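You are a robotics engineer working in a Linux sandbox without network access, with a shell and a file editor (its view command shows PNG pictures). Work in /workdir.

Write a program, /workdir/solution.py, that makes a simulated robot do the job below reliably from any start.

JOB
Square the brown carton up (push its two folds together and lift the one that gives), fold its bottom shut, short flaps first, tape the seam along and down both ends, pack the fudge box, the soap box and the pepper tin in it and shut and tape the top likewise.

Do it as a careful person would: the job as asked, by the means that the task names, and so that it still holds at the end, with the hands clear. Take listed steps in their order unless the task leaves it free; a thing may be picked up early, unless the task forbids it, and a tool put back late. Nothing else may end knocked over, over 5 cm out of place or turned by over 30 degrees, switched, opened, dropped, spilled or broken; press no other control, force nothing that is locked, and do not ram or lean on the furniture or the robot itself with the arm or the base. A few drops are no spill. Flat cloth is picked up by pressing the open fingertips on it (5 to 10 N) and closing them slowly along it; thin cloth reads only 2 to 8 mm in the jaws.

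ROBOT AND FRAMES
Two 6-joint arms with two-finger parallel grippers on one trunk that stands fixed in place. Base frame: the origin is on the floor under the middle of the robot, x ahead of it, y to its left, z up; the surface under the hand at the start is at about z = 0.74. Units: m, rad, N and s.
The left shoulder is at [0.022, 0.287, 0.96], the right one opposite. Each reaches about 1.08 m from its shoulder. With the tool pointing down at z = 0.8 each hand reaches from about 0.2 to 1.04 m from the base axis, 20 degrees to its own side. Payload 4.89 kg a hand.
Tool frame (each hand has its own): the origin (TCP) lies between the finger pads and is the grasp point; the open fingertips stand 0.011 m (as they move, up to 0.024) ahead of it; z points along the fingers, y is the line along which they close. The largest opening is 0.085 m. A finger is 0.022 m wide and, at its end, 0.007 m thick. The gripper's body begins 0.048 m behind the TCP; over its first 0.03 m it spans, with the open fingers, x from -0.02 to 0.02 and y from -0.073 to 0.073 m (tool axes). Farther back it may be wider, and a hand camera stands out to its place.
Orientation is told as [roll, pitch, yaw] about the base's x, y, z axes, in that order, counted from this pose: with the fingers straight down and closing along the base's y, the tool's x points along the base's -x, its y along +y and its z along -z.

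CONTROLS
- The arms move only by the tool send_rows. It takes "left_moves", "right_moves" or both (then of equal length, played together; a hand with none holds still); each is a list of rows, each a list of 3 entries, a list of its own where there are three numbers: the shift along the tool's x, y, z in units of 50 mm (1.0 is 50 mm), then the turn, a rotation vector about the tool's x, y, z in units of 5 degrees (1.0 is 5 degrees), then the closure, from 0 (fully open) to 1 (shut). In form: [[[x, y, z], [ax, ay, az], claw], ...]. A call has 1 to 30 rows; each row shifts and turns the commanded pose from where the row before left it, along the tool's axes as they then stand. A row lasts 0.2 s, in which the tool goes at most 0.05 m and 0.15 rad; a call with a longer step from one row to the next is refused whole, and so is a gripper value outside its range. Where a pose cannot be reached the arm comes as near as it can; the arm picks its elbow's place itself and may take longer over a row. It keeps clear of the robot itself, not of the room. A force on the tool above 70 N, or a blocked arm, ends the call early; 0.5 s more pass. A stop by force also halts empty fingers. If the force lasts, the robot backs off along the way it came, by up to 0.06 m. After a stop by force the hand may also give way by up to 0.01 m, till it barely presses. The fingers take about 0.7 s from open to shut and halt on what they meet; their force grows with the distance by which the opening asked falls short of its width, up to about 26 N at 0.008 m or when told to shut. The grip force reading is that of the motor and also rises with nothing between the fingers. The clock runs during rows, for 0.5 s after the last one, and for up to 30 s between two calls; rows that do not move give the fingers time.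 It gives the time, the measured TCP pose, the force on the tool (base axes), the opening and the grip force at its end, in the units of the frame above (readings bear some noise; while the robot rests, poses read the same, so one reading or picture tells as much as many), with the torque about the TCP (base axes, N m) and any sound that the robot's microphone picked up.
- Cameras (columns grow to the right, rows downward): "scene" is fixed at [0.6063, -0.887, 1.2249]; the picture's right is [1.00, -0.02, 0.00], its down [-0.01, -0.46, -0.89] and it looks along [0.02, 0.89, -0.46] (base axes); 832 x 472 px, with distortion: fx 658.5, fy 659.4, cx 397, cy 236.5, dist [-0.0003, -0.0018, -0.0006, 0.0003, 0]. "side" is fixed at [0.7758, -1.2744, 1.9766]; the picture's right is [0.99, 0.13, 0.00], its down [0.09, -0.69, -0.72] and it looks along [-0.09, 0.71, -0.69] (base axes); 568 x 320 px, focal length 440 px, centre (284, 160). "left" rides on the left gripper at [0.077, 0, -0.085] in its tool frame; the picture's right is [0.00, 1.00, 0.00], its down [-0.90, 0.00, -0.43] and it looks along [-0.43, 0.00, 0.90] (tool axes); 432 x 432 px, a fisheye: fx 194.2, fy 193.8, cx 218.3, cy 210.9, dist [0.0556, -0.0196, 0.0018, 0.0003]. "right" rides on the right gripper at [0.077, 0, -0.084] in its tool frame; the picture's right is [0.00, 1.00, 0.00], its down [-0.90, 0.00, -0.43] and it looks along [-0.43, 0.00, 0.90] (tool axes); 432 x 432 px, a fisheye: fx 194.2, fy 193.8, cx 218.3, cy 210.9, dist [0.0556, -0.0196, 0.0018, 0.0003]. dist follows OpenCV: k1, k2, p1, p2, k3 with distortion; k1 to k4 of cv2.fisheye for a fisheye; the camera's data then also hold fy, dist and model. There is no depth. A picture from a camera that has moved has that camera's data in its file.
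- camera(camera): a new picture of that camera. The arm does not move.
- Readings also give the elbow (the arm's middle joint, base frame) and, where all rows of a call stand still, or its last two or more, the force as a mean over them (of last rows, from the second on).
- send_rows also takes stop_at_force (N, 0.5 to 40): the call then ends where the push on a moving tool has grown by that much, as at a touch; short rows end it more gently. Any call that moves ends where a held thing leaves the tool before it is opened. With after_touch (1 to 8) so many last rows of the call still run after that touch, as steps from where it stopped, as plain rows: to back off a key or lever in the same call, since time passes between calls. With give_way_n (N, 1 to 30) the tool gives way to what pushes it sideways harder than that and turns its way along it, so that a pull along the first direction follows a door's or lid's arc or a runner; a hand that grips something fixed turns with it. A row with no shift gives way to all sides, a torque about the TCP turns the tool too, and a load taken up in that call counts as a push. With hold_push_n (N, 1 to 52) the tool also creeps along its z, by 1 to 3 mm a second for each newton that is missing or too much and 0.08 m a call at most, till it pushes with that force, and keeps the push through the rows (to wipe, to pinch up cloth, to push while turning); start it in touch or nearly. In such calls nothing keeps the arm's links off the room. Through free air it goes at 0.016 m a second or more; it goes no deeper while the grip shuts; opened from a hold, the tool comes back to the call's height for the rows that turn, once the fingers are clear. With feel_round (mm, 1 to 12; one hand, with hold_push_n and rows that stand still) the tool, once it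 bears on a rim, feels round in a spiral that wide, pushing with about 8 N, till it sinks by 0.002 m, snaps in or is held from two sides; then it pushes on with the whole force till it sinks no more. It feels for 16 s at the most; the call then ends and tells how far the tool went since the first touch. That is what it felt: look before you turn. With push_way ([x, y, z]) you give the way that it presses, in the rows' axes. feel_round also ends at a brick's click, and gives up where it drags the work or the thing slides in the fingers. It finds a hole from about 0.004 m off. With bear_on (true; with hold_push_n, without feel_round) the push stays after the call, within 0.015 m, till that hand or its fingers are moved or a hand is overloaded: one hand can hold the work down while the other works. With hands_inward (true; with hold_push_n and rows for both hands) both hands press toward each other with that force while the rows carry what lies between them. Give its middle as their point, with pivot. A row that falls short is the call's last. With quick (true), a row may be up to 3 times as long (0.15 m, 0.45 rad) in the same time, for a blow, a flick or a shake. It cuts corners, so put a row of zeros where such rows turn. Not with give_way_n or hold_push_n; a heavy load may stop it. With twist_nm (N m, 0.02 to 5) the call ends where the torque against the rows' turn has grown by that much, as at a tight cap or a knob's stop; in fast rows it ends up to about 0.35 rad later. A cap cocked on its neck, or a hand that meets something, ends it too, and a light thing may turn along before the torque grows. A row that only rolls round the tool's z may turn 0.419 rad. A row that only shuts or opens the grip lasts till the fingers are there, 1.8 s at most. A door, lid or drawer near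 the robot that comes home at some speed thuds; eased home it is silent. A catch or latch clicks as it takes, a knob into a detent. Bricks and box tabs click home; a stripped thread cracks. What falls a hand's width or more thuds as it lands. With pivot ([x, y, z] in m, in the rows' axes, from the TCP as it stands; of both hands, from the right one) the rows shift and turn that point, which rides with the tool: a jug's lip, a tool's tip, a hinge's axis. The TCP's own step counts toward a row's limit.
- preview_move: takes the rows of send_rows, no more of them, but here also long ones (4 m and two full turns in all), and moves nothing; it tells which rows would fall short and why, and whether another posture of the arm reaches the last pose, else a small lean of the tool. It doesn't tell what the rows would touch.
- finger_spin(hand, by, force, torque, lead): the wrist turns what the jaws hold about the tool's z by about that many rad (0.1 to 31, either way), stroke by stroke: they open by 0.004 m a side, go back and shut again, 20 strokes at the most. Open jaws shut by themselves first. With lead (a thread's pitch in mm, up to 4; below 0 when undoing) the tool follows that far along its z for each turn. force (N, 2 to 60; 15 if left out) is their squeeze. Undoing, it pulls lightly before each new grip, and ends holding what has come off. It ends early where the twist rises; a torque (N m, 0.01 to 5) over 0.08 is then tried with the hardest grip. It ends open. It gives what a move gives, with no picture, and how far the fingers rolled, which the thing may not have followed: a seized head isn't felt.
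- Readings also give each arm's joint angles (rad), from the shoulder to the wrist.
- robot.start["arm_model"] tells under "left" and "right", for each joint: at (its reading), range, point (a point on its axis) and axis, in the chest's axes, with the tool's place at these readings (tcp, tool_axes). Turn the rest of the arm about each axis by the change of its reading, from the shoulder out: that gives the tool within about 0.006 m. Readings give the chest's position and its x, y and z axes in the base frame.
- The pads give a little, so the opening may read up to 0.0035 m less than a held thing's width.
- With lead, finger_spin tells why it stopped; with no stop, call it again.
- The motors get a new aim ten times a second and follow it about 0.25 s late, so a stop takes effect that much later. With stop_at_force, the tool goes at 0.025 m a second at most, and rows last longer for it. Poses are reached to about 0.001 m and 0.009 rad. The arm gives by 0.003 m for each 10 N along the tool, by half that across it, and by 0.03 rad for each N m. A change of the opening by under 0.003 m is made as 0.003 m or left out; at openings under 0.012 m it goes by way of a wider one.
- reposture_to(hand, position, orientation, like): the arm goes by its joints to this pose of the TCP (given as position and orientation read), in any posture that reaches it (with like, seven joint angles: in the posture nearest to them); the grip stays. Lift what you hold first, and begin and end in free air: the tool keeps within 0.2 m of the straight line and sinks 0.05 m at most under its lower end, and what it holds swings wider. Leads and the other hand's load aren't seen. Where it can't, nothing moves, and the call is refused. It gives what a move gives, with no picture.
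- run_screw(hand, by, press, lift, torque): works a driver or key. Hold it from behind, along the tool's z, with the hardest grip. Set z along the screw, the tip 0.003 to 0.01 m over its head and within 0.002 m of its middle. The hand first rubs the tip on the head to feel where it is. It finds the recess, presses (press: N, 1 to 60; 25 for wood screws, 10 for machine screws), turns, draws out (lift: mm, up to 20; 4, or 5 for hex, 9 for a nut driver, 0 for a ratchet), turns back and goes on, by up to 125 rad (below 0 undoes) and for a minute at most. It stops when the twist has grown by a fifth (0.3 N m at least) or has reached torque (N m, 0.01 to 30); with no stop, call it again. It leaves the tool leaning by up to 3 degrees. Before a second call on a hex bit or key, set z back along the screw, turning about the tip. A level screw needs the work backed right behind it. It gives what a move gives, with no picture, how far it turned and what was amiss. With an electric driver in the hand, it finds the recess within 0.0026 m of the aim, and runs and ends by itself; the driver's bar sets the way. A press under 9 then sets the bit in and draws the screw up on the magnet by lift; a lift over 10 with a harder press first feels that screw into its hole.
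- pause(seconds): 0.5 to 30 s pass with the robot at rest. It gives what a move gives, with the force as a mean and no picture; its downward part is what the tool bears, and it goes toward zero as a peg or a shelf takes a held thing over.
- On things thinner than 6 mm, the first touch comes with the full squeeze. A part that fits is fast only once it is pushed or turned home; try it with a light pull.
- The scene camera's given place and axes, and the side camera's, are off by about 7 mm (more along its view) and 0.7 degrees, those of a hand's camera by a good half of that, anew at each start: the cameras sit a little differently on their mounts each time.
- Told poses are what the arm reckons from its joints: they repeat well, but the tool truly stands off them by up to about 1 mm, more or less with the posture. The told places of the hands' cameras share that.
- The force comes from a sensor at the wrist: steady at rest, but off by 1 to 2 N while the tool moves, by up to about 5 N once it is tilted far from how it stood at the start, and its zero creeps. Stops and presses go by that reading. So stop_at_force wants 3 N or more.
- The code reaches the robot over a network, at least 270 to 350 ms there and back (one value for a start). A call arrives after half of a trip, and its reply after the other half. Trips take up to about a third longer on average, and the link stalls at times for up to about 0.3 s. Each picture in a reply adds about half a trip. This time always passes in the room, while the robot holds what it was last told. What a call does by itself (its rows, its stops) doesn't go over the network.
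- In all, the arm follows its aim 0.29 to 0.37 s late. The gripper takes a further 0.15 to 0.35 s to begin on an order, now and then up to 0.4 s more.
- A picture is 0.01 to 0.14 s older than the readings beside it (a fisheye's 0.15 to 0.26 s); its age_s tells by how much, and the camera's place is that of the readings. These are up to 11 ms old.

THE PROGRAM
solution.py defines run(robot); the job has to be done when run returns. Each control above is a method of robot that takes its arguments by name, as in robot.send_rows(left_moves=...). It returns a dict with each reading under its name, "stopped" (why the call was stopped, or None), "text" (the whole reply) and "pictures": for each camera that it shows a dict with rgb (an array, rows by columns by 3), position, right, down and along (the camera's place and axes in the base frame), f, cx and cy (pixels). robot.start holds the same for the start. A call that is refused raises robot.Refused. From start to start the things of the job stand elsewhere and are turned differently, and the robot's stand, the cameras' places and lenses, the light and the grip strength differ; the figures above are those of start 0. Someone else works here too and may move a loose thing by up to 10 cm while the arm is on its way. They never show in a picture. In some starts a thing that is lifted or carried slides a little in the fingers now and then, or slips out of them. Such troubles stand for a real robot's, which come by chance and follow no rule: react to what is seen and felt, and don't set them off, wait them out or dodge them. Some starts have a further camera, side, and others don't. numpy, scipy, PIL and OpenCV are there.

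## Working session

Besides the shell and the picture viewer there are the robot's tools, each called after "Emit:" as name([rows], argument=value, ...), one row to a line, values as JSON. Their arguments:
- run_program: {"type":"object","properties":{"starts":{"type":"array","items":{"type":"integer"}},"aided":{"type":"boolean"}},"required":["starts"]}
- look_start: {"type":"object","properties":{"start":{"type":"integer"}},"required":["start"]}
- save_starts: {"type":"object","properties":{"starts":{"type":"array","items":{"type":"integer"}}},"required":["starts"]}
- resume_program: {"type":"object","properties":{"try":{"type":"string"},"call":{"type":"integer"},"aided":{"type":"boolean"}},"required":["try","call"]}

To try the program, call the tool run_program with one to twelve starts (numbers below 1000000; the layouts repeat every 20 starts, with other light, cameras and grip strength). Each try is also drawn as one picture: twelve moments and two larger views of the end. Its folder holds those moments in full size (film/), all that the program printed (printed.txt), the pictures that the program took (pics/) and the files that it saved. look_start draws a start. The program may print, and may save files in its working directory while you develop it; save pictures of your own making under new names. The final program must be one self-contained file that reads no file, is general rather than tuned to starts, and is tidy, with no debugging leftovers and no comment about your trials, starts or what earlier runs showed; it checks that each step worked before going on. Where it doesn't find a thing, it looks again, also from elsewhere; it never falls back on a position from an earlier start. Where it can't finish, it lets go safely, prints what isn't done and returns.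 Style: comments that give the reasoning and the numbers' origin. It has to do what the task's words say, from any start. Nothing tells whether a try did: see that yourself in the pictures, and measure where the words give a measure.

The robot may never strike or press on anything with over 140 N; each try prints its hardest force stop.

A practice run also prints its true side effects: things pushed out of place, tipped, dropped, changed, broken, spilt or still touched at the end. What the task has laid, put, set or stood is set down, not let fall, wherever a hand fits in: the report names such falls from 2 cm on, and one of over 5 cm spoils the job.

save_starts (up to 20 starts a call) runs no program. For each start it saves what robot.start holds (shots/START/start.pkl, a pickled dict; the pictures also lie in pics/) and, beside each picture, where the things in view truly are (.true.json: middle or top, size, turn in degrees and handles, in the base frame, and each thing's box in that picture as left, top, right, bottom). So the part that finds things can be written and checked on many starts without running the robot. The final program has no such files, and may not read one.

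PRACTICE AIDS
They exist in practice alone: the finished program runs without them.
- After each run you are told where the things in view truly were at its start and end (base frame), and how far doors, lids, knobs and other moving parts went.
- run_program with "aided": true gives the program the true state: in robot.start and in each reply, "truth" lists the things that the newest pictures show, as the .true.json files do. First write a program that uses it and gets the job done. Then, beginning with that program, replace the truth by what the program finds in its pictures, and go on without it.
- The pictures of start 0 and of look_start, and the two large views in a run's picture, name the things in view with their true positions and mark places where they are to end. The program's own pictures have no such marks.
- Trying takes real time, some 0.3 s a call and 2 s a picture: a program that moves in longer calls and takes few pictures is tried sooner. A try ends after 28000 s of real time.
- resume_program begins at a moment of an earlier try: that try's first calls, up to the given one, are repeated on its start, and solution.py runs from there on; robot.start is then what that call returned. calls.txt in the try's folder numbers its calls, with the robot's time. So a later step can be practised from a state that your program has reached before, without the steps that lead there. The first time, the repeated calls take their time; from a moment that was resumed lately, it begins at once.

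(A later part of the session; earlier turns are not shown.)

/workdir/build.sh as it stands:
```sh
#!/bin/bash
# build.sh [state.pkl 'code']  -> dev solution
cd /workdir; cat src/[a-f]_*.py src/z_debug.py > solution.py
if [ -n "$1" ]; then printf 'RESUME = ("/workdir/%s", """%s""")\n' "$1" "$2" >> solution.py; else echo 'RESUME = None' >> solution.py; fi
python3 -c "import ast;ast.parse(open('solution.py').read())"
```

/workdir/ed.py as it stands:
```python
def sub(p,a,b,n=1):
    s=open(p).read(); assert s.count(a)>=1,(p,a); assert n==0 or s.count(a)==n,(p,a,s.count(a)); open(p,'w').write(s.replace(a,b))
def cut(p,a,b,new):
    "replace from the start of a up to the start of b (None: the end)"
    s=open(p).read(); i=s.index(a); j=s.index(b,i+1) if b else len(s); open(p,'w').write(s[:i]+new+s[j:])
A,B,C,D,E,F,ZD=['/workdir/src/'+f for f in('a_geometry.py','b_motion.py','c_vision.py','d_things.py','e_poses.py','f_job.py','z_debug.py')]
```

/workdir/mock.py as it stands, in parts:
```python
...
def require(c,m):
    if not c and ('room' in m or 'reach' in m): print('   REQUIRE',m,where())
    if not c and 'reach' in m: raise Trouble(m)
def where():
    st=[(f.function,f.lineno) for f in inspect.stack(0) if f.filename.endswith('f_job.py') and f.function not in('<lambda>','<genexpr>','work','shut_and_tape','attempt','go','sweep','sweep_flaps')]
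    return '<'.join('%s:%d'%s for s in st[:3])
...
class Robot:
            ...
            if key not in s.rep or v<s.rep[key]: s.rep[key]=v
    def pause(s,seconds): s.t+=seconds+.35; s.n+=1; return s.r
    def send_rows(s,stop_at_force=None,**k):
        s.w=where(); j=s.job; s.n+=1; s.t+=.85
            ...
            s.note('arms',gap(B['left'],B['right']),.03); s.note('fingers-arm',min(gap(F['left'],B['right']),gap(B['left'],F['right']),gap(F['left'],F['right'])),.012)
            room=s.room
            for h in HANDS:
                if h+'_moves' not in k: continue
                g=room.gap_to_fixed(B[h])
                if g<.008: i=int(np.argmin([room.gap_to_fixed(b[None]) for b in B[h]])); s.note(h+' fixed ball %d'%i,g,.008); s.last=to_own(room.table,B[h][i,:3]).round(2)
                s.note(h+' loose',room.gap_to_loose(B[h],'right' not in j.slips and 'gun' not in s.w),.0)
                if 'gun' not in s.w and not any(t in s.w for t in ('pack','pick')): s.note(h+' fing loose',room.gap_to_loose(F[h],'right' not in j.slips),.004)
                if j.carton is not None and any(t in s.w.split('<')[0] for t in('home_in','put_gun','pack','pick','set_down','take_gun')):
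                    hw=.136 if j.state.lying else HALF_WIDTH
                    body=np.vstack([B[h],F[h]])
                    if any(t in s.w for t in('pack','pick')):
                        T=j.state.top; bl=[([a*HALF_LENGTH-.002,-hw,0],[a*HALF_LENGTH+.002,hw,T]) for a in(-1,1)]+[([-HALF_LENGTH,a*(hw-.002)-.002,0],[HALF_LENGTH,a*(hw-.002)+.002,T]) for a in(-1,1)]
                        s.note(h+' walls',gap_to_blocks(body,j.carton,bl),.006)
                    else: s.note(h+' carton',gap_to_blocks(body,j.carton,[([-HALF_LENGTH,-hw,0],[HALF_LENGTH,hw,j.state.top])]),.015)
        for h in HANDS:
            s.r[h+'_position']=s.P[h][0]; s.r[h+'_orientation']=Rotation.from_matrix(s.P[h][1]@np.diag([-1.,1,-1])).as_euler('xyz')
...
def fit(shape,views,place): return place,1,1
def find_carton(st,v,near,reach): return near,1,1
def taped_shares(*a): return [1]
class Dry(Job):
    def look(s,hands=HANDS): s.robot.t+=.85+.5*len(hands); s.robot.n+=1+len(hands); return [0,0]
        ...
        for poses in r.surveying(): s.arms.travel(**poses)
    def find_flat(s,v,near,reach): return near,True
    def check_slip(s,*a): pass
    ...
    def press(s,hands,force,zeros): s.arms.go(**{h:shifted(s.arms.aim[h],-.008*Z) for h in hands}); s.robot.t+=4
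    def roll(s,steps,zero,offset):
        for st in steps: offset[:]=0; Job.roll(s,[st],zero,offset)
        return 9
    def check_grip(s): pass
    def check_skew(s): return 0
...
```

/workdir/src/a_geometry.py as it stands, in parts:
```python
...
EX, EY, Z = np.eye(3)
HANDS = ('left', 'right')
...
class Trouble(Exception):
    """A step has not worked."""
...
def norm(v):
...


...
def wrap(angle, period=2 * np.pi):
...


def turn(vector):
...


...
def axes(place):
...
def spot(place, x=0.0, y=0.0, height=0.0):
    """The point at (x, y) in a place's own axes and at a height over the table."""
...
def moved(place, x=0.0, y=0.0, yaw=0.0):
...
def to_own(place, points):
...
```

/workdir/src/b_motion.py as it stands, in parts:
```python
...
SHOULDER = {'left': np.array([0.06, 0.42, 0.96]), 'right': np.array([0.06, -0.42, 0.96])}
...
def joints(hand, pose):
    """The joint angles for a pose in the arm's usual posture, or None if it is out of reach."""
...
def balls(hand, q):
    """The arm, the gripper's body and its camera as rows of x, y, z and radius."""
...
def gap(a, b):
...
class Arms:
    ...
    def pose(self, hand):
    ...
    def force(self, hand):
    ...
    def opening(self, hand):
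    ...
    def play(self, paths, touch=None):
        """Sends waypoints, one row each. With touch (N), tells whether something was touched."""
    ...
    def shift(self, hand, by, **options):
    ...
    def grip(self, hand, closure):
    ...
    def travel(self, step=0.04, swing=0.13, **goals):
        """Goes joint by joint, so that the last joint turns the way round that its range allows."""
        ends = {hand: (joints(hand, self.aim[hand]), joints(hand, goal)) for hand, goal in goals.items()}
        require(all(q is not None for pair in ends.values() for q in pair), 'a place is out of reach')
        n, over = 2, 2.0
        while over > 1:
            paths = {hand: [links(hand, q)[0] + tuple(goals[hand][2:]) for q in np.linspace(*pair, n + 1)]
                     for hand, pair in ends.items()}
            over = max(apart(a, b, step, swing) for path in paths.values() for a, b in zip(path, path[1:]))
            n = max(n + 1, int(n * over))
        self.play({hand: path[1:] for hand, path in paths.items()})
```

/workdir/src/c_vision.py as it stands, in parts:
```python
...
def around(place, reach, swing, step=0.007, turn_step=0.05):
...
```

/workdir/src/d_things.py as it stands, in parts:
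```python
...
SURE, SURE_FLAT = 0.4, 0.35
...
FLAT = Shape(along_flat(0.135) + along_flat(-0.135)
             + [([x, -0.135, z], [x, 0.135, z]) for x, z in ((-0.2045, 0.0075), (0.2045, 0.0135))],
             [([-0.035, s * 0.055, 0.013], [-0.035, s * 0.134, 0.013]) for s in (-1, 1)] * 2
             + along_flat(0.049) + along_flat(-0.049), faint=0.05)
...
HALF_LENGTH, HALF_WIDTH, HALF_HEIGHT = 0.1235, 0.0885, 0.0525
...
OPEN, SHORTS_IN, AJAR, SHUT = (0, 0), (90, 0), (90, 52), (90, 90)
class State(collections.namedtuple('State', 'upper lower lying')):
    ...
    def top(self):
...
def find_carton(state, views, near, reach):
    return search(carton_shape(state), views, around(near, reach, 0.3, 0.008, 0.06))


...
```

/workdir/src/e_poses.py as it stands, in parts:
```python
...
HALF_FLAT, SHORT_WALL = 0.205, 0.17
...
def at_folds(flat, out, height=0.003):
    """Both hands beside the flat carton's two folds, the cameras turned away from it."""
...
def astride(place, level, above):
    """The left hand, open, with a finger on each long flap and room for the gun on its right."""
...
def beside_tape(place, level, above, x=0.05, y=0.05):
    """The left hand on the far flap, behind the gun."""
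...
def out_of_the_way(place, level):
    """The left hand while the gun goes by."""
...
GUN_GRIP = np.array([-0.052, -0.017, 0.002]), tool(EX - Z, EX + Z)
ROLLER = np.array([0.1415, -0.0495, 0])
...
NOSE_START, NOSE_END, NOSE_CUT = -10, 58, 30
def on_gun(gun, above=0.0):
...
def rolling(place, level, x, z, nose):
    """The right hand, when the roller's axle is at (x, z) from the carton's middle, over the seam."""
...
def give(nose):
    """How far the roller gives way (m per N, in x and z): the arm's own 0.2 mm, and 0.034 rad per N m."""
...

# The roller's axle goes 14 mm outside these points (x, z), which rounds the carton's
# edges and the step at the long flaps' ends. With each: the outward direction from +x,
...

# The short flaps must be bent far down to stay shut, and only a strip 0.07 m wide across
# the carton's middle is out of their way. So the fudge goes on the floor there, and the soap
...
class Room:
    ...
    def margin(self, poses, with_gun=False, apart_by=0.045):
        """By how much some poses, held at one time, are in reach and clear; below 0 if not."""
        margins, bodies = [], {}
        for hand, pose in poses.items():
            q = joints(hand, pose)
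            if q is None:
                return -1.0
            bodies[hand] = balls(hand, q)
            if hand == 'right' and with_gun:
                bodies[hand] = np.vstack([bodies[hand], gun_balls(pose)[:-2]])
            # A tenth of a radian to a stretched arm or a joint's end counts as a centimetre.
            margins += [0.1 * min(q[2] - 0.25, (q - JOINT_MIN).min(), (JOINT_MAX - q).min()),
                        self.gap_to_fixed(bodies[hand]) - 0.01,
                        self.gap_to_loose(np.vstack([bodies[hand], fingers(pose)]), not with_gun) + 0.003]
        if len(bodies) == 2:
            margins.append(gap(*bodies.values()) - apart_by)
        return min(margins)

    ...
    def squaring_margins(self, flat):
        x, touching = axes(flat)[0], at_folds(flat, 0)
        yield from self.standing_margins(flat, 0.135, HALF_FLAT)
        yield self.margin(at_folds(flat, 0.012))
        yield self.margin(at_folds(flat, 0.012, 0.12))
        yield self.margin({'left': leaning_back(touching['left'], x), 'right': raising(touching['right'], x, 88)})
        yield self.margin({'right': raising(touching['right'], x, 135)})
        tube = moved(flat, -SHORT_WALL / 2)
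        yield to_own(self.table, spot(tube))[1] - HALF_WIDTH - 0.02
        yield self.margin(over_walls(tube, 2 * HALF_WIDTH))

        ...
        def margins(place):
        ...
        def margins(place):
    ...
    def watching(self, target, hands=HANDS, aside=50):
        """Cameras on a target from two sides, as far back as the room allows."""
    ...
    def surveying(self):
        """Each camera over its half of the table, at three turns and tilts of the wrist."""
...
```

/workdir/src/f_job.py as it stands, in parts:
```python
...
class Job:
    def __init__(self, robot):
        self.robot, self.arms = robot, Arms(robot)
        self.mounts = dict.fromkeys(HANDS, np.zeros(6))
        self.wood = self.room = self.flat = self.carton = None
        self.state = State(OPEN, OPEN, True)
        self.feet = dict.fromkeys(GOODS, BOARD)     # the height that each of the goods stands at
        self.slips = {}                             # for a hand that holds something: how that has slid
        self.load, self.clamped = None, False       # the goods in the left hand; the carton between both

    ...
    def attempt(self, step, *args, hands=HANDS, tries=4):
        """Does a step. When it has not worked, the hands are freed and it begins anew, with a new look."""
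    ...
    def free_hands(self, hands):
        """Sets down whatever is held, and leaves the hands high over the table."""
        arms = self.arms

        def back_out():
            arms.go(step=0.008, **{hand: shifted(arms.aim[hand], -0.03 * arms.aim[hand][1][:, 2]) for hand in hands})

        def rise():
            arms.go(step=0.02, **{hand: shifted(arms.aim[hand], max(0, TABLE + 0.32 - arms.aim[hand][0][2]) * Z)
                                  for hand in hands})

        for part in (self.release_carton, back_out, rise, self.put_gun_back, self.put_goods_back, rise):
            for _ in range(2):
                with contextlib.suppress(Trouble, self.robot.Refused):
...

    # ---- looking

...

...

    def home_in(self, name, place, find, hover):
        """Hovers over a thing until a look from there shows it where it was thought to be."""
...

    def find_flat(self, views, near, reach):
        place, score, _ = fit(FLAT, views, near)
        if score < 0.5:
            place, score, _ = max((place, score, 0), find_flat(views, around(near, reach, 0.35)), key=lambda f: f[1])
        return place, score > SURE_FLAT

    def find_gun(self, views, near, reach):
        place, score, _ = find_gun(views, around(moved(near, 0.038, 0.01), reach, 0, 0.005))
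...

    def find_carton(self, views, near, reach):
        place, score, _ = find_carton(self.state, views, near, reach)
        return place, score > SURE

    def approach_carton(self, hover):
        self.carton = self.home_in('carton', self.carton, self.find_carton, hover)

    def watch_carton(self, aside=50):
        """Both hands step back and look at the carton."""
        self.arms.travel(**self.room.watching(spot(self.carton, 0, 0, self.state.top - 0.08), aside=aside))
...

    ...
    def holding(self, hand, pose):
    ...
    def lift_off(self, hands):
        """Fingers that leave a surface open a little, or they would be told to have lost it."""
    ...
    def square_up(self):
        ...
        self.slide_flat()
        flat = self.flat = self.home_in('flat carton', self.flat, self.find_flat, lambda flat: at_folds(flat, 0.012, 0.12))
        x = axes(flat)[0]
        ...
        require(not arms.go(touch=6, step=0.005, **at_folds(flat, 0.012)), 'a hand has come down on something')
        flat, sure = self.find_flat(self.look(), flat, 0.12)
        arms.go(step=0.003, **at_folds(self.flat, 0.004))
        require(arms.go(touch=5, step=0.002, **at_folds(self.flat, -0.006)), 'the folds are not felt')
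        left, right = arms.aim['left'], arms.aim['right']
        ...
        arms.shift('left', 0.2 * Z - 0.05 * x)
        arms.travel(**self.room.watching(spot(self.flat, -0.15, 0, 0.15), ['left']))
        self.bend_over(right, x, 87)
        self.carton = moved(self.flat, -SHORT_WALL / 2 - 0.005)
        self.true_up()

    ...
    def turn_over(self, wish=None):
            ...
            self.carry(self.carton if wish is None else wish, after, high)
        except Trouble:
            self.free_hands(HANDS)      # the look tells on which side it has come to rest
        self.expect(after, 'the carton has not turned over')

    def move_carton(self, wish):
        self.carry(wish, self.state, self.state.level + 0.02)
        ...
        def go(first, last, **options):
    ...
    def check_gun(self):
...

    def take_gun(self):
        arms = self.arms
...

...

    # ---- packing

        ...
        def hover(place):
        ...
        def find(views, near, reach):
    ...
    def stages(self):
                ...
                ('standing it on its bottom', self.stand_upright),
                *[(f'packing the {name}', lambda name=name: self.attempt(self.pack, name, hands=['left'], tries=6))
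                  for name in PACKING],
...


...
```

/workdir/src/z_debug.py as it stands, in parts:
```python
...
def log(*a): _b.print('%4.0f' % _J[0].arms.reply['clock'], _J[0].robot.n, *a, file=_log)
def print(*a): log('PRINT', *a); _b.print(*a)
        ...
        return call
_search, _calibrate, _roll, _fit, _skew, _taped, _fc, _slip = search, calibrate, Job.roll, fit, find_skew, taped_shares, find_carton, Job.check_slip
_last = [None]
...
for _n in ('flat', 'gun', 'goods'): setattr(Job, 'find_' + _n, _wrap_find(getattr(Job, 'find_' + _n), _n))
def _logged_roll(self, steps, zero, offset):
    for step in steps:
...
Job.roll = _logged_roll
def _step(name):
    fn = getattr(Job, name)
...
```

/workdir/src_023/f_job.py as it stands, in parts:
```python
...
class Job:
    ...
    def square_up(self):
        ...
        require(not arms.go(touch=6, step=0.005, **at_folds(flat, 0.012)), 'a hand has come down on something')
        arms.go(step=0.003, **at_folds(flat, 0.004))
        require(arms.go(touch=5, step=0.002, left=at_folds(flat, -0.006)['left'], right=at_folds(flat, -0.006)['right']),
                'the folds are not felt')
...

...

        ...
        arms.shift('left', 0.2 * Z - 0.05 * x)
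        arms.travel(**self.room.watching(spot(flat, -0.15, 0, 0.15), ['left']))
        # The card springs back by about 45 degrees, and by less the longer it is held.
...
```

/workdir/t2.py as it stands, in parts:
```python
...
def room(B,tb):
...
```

```bash
cd /workdir && python3 - <<'E'
from ed import *
cut(E,"# The roller's axle goes 14 mm outside","# The short flaps must be bent",'''# The way of the roller's axle, as (x, z, nose) from the carton's middle. The tape starts and
# ends 65 mm below the top. The roller would catch on the ends of the flaps, so it goes round
# the two edges through the air, AIR off the card, and the tape bends round them behind it.
WALL_X, TOP_Z, LEG_Z, AIR = HALF_LENGTH + 0.012, HALF_HEIGHT + 0.012, -0.0125, 0.007
UP_THE_END = [(WALL_X, z, NOSE_START) for z in (LEG_Z, 0.005, 0.025, 0.042)]
ONTO_THE_TOP = [(x, TOP_Z, NOSE_START) for x in (0.116, 0.1, 0.08, 0.06)]
ALONG_THE_TOP = [(x, TOP_Z, nose) for x, nose in ((0.04, -10), (0.015, -10), (-0.01, -3), (-0.035, 8), (-0.06, 21),
                                                  (-0.085, 35), (-0.103, 47), (-0.116, 54))]
DOWN_THE_END = [(-WALL_X, z, NOSE_END) for z in (0.042, 0.025, 0.005, LEG_Z)]
ROUND_THE_EDGE = np.array([(WALL_X + AIR, 0.044), (WALL_X + AIR, TOP_Z - 0.003), (WALL_X - 0.003, TOP_Z + AIR),
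                           (0.116, TOP_Z + AIR)])


''')
sub(E,'''            # A tenth of a radian''','''            # A wrist that comes within 0.16 m of its own shoulder's column is stopped.
            margins.append(gap(bodies[hand][14:], np.array([[*SHOULDER[hand] - h * Z, 0.11] for h in (0, 0.08)])))
            # A tenth of a radian''')
sub(B,'''        self.play({hand: path[1:] for hand, path in paths.items()})''','''        poses = [{**self.aim, **dict(zip(paths, step))} for step in zip(*paths.values())]
        angles = ([(hand, joints(hand, pose[hand])) for hand in HANDS] for pose in poses)
        gaps = [gap(*(balls(*arm) for arm in arms)) for arms in angles if all(q is not None for _, q in arms)]
        require(min(gaps, default=1) >= min([0.015] + gaps[:1]), 'the arms would meet')
        self.play({hand: path[1:] for hand, path in paths.items()})''')
cut(F,"        for part in (self.release_carton","    # ---- looking",'''        def park():
            arms.travel(**{hand: list(self.room.surveying())[-1][hand] for hand in hands})

        for part in (self.release_carton, back_out, rise, self.put_goods_back, self.put_gun_back, park):
            for _ in range(2 if self.room else 0):
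                with contextlib.suppress(Trouble, self.robot.Refused):
                    part()
                    break

''')
cut(F,"    def home_in(self","    def find_flat",'''    def home_in(self, name, place, find, hover, reach=0.12):
        """Hovers over a thing until a look from there shows it where it was thought to be.

        If it does not show within reach, the hands step back and look farther round.
        """
        wider = 0.12        # a thing may have been moved by 0.1 m
        for _ in range(5):
            poses = hover(place)
            self.arms.travel(**poses)
            found, sure = find(self.look(list(poses)), place, reach)
            if sure and norm((found - place) * [1, 1, 0.15]) < 0.015:
                return found
            if not sure:
                self.arms.travel(**self.room.watching(spot(place, 0, 0, 0.1), list(poses)))
                found, sure = find(self.look(list(poses)), place, wider)
                wider = 0.3
            place = found if sure else place
        raise Trouble(f'the {name} is not found')

''')
cut(F,"    def find_flat(self","    def find_gun",'''    def find_flat(self, views, near, reach):
        place, score, _ = max(fit(FLAT, views, near), find_flat(views, around(near, reach, 3 * min(reach, 0.12))),
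                              key=lambda found: found[1])
        return place, score > SURE_FLAT and norm(place[:2] - near[:2]) < 1.5 * reach

''')
cut(F,"    def find_carton(self","    def watch_carton",'''    def find_carton(self, views, near, reach):
        place, score, _ = find_carton(self.state, views, near, reach)
        return place, score > SURE and norm(place[:2] - near[:2]) < 1.5 * reach

    def approach_carton(self, hover):
        # From close by too little of the carton is seen to search for it; there it is only confirmed.
        self.carton = self.home_in('carton', self.carton, self.find_carton, hover, 0.016)

''')
sub(D,"around(near, reach, 0.3, 0.008, 0.06))","around(near, reach, min(0.6, 3 * reach), 0.008, 0.06))")
sub(F,"lambda flat: at_folds(flat, 0.012, 0.12))","lambda flat: at_folds(flat, 0.012, 0.12), 0.016)")
sub(F,"        flat, sure = self.find_flat(self.look(), flat, 0.12)\n","")
sub(F,"at_folds(self.flat, 0.004)","at_folds(flat, 0.004)"); sub(F,"at_folds(self.flat, -0.006)","at_folds(flat, -0.006)"); sub(F,"spot(self.flat, -0.15","spot(flat, -0.15"); sub(F,"moved(self.flat, -SHORT_WALL","moved(flat, -SHORT_WALL")
sub(F,'''        except Trouble:
            self.free_hands(HANDS)      # the look tells on which side it has come to rest
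''','''        except Trouble:
            if not self.clamped:
                raise
            self.free_hands(HANDS)      # the look tells on which side it has come to rest
''')
sub(F,"self.wood = self.room = self.flat = self.carton = None","self.wood = self.room = self.flat = self.carton = self.gun_home = self.roller = None")
cut(F,"    def take_gun(self","    # ---- packing",'''    def spy_gun(self):
        self.room.gun = self.home_in('tape gun', self.room.gun, self.find_gun,
                                     lambda gun: {'right': on_gun(gun, 0.12) + (0.4,)})
        return self.room.gun

    def take_gun(self):
        arms, gun = self.arms, self.spy_gun()
        zero = arms.force('right')
        arms.go(step=0.025, right=on_gun(gun, 0.05))
        require(not arms.go(touch=8, step=0.005, right=on_gun(gun)), 'the hand has come down on the tape gun')
        seen, sure = self.find_gun(self.look(['right']), gun, 0.03)
        require(sure and norm((seen - gun) * [1, 1, 0.06]) < 0.01, 'the tape gun is not between the fingers')
        arms.grip('right', 1)
        self.slips['right'] = np.zeros(3)
        if self.gun_home is None:
            self.gun_home = gun
        require(0.015 < arms.opening('right') < 0.028, "the tape gun's handle is not in the jaws")
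        arms.shift('right', 0.04 * Z, step=0.01)
        arms.shift('right', 0.16 * Z, step=0.025)
        require((zero - self.zeros()['right'])[2] > 3, 'the tape gun has not come up')

    def put_gun_back(self):
        arms, home = self.arms, self.gun_home
        if 'right' not in self.slips:
            return
        if arms.opening('right') > 0.012:
            arms.travel(step=0.03, swing=0.08, right=self.holding('right', on_gun(home, 0.2)))
            for above in (0.1, 0.03):
                with contextlib.suppress(Trouble):
                    self.check_gun()
                arms.go(step=0.02, swing=0.08, right=self.holding('right', on_gun(home, above)))
            arms.go(touch=6, step=0.003, right=self.holding('right', on_gun(home, -0.012)))
            self.room.gun = home
        arms.grip('right', 0.4)
        del self.slips['right']
        arms.shift('right', 0.05 * Z, step=0.015)
        arms.shift('right', 0.07 * Z)

    def return_gun(self):
        """The gun has to end where it was taken from, also if it has been dropped."""
        for _ in range(2):
            self.put_gun_back()
            off = self.spy_gun() - self.gun_home
            if norm(off[:2]) < 0.025 and abs(wrap(off[2])) < 0.25:
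                self.gun_home = None
                return
            self.take_gun()
        raise Trouble('the tape gun is not in its place')

    def move_roller(self, *way, step=0.005, swing=0.04):
        for self.roller in way[:1]:
            poses = [self.holding('right', rolling(self.carton, self.state.level, *point)) for point in way]
            self.arms.go(step=step, swing=swing, right=poses)
        self.roller = way[-1]

    def land(self, point, normal, force):
        """Sets the roller on a face. Gives a function that rolls it on through points with that force."""
        normal = np.array(normal, float)
        x = axes(self.carton)[0]
        self.move_roller(np.r_[point[:2] + AIR * normal, point[2]], step=0.01)
        self.check_gun()
        zero, off = self.arms.force('right'), AIR       # off learns by force where the face truly is

        def roll(*points):
            nonlocal off
            for *axle, nose in points:
                self.move_roller(np.r_[axle + off * normal - force * give(nose) @ normal, nose])
                felt = (self.arms.force('right') - zero) @ np.c_[x, Z]
                off += np.clip(0.7 * (felt @ normal - force) * (normal @ give(nose) @ normal), -0.003, 0.003)
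                require(abs(felt @ normal[::-1]) < 6, 'the roller is caught')
            return felt @ normal

        require(any(roll(point) > force - 1.8 for _ in range(10)), 'the roller finds no card')
        return roll

    def lay_tape(self):
        arms, place, level = self.arms, self.carton, self.state.level
        self.land(UP_THE_END[0], (1, 0), 6.5)(*UP_THE_END[1:])
        self.move_roller(*[(x, z, NOSE_START) for x, z in ROUND_THE_EDGE])
        roll = self.land(ONTO_THE_TOP[0], (0, 1), 8)
        roll(*ONTO_THE_TOP[1:])
        # The first 60 mm of tape hold the flaps while the left hand changes sides.
        self.state = self.state._replace(upper=SHUT)
        self.lift_off(['left'])
        arms.go(step=0.02, left=out_of_the_way(place, level))
        roll(ONTO_THE_TOP[-1], *ALONG_THE_TOP)
        arms.go(step=0.02, left=beside_tape(place, level, 0.03))
        zeros = self.zeros()
        arms.go(step=0.008, left=beside_tape(place, level, 0.003))
        self.press(['left'], 17, zeros)
        self.move_roller(*[(-x, z, NOSE_END) for x, z in ROUND_THE_EDGE[::-1]])
        roll = self.land(DOWN_THE_END[0], (-1, 0), 6.5)
        roll(*DOWN_THE_END[1:])
        # Tipping the gun brings its blade onto the tape, which parts with a snap.
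        arms.heard = ''
        for nose in range(NOSE_END - 8, NOSE_CUT - 1, -3):
            roll((-WALL_X, LEG_Z, nose))
            if 'snap' in arms.heard:
                return
        raise Trouble('the tape is not cut')

    def leave_seam(self):
        """From anywhere on the roller's way, the gun goes back over the carton, past the left hand."""
        x, z, nose = self.roller
        out = np.clip(x * 1.25, -0.16, 0.19) if z < TOP_Z - 0.01 else x
        with contextlib.suppress(Lost):
            self.move_roller((out, z + 0.015 * (out == x), nose), step=0.006)
        self.lift_off(['left'])
        self.arms.go(step=0.02, left=out_of_the_way(self.carton, self.state.level))
        way = [(out, 0.1, nose)] + [(0, 0.1, 0)] * bool(out < 0) + [(0.19, 0.1, NOSE_START)]
        for _ in range(2):
            with contextlib.suppress(Lost):
                return self.move_roller(*way, step=0.025, swing=0.08)

    def tape(self):
        """The left hand holds the flaps down; the gun rolls up the right end, along and down the left end."""
        arms, level, shut = self.arms, self.state.level, self.state._replace(upper=SHUT)
        self.approach_carton(lambda place: {'left': astride(place, level, 0.12)})
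        zeros = self.zeros()
        arms.go(step=0.01, left=astride(self.carton, level, 0.006))
        self.press(['left'], 17, zeros)
        self.attempt(self.take_gun, hands=['right'])
        self.press(['left'], 17, zeros)
        self.carton, score, _ = find_carton(shut, self.look(['left']), self.carton, 0.008)
        require(score > SURE, 'the flaps are not shut under the hand')
        arms.travel(step=0.03, swing=0.08, right=rolling(self.carton, level, 0.19, 0.06, NOSE_START))
        self.move_roller((0.18, LEG_Z, NOSE_START), step=0.015)
        try:
            self.check_gun()
            self.lay_tape()
        finally:
            self.leave_seam()
        arms.shift('left', 0.06 * Z)
        self.attempt(self.return_gun, hands=['right'])
        views = self.watch_carton(aside=90)
        self.carton = find_carton(shut, views, self.carton, 0.12)[0]
        require(min(taped_shares(views, self.carton, level)) > 0.8, 'the tape does not cover the seam and both ends')

''')
sub(F,'''        for self.roller in way[:1]:
            poses = [self.holding('right', rolling(self.carton, self.state.level, *point)) for point in way]
            self.arms.go(step=step, swing=swing, right=poses)
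        self.roller = way[-1]
''','''        self.roller = way[-1]
        poses = [self.holding('right', rolling(self.carton, self.state.level, *point)) for point in way]
        self.arms.go(step=step, swing=swing, right=poses)
''')
sub(F,"self.attempt(self.pack, name, hands=['left'], tries=6)","self.attempt(self.pack, name, tries=6)")
cut(ZD,"def _logged_roll","def _step",'''_mr = Job.move_roller
def _logged_roller(self, *way, **k):
    _mr(self, *way, **k); F = np.array([*axes(self.carton), Z])
    p, r = self.arms.pose('right'); s = self.slips['right']; p, r = p + r @ [s[1], 0, s[0]], r @ turn(s[2] * EY)
    roller = to_own(self.carton, p + r @ GUN_GRIP[1].T @ (ROLLER - GUN_GRIP[0])) - self.state.level * Z
    log('   roll', '%.0f %.0f n%d' % (way[-1][0] * 1e3, way[-1][1] * 1e3, way[-1][2]), 'at', (roller * 1e3).round(0), 'F', (F @ self.arms.force('right') + 5.7 * Z).round(1), 'FL', (F @ self.arms.force('left')).round(0), self.arms.reply['text'].count('rip'))
Job.move_roller = _logged_roller
''')
sub(ZD,"_roll, _fit, _skew, _taped, _fc, _slip = search, calibrate, Job.roll,","_fit, _skew, _taped, _fc, _slip = search, calibrate,")
s=open('mock.py').read()
a=s.index("    def roll(s,steps"); b=s.index("    def check_grip")
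s=s[:a]+'''    def land(s,point,normal,force):
        def roll(*pts):
            for p in pts: s.move_roller(p)
            if pts[0][2]<45 and normal[0]<0: s.arms.heard='snap'
        roll(point); return roll
'''+s[b:]
s=s.replace("'attempt',","'attempt','move_roller','roll',").replace("'put_gun',","'put_gun','spy_gun',").replace("        return s.r\ndef fit","        s.r['right_opening']=.022; s.r['left_opening']=.055\n        return s.r\ndef fit")
s=s.replace("if not c and 'reach' in m: raise","if not c and 'meet' in m: print('   MEET',where())\n    if not c and 'reach' in m: raise")
open('mock.py','w').write(s)
E
sed -i "s/def find_carton(st,v,near,reach): return near,1,1/def find_carton(st,v,near,reach): return near,1,1\nSURE=0/" mock.py
./build.sh; (timeout 500 python3 mock.py 0 1 2 3 4 5 6 7 8 9 > /tmp/m_0.txt 2>&1 &); timeout 500 python3 mock.py 10 11 12 13 14 15 16 17 18 19 > /tmp/m_1.txt 2>&1; sleep 15; cat /tmp/m_0.txt /tmp/m_1.txt | cut -c1-150 | tr '\n' ';'
```

```text
 0 777s carries 3 cpu 8; 1 783s carries 4 cpu 9; 2 786s carries 4 cpu 6; 3 797s carries 4 cpu 7; 4 805s carries 4 cpu 9; 5 800s carries 4 cpu 9; 6 858s carries 6 cpu 12; 7 785s carries 4 cpu 8;      left fixed ball 24 -22; 8 800s carries 4 cpu 7;    pick:551<pack:585 T left fixed ball 32 -2; 9 799s carries 4 cpu 7; 10 788s carries 4 cpu 7; 11 780s carries 3 cpu 5;    square_up:230  right fing loose 1; 12 786s carries 4 cpu 7; 13 785s carries 4 cpu 7; 14 801s carries 4 cpu 8; 15 811s carries 4 cpu 10; 16 756s carries 3 cpu 11; 17 800s carries 4 cpu 9;      left fixed ball 24 -12; 18 782s carries 4 cpu 7;      left fixed ball 24 -0; 19 794s carries 4 cpu 9;      left fixed ball 17 -2;
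```

```bash
cd /workdir && wc -l src/*.py && cat build.sh && ls runs | tail -5
```

```text
  102 src/a_geometry.py
  180 src/b_motion.py
  268 src/c_vision.py
  190 src/d_things.py
  400 src/e_poses.py
  642 src/f_job.py
  103 src/z_debug.py
 1885 total
#!/bin/bash
# build.sh [state.pkl 'code']  -> dev solution
cd /workdir; cat src/[a-f]_*.py src/z_debug.py > solution.py
if [ -n "$1" ]; then printf 'RESUME = ("/workdir/%s", """%s""")\n' "$1" "$2" >> solution.py; else echo 'RESUME = None' >> solution.py; fi
python3 -c "import ast;ast.parse(open('solution.py').read())"
023_start13
024_start0
024_start13
024_start6
024_start8
```

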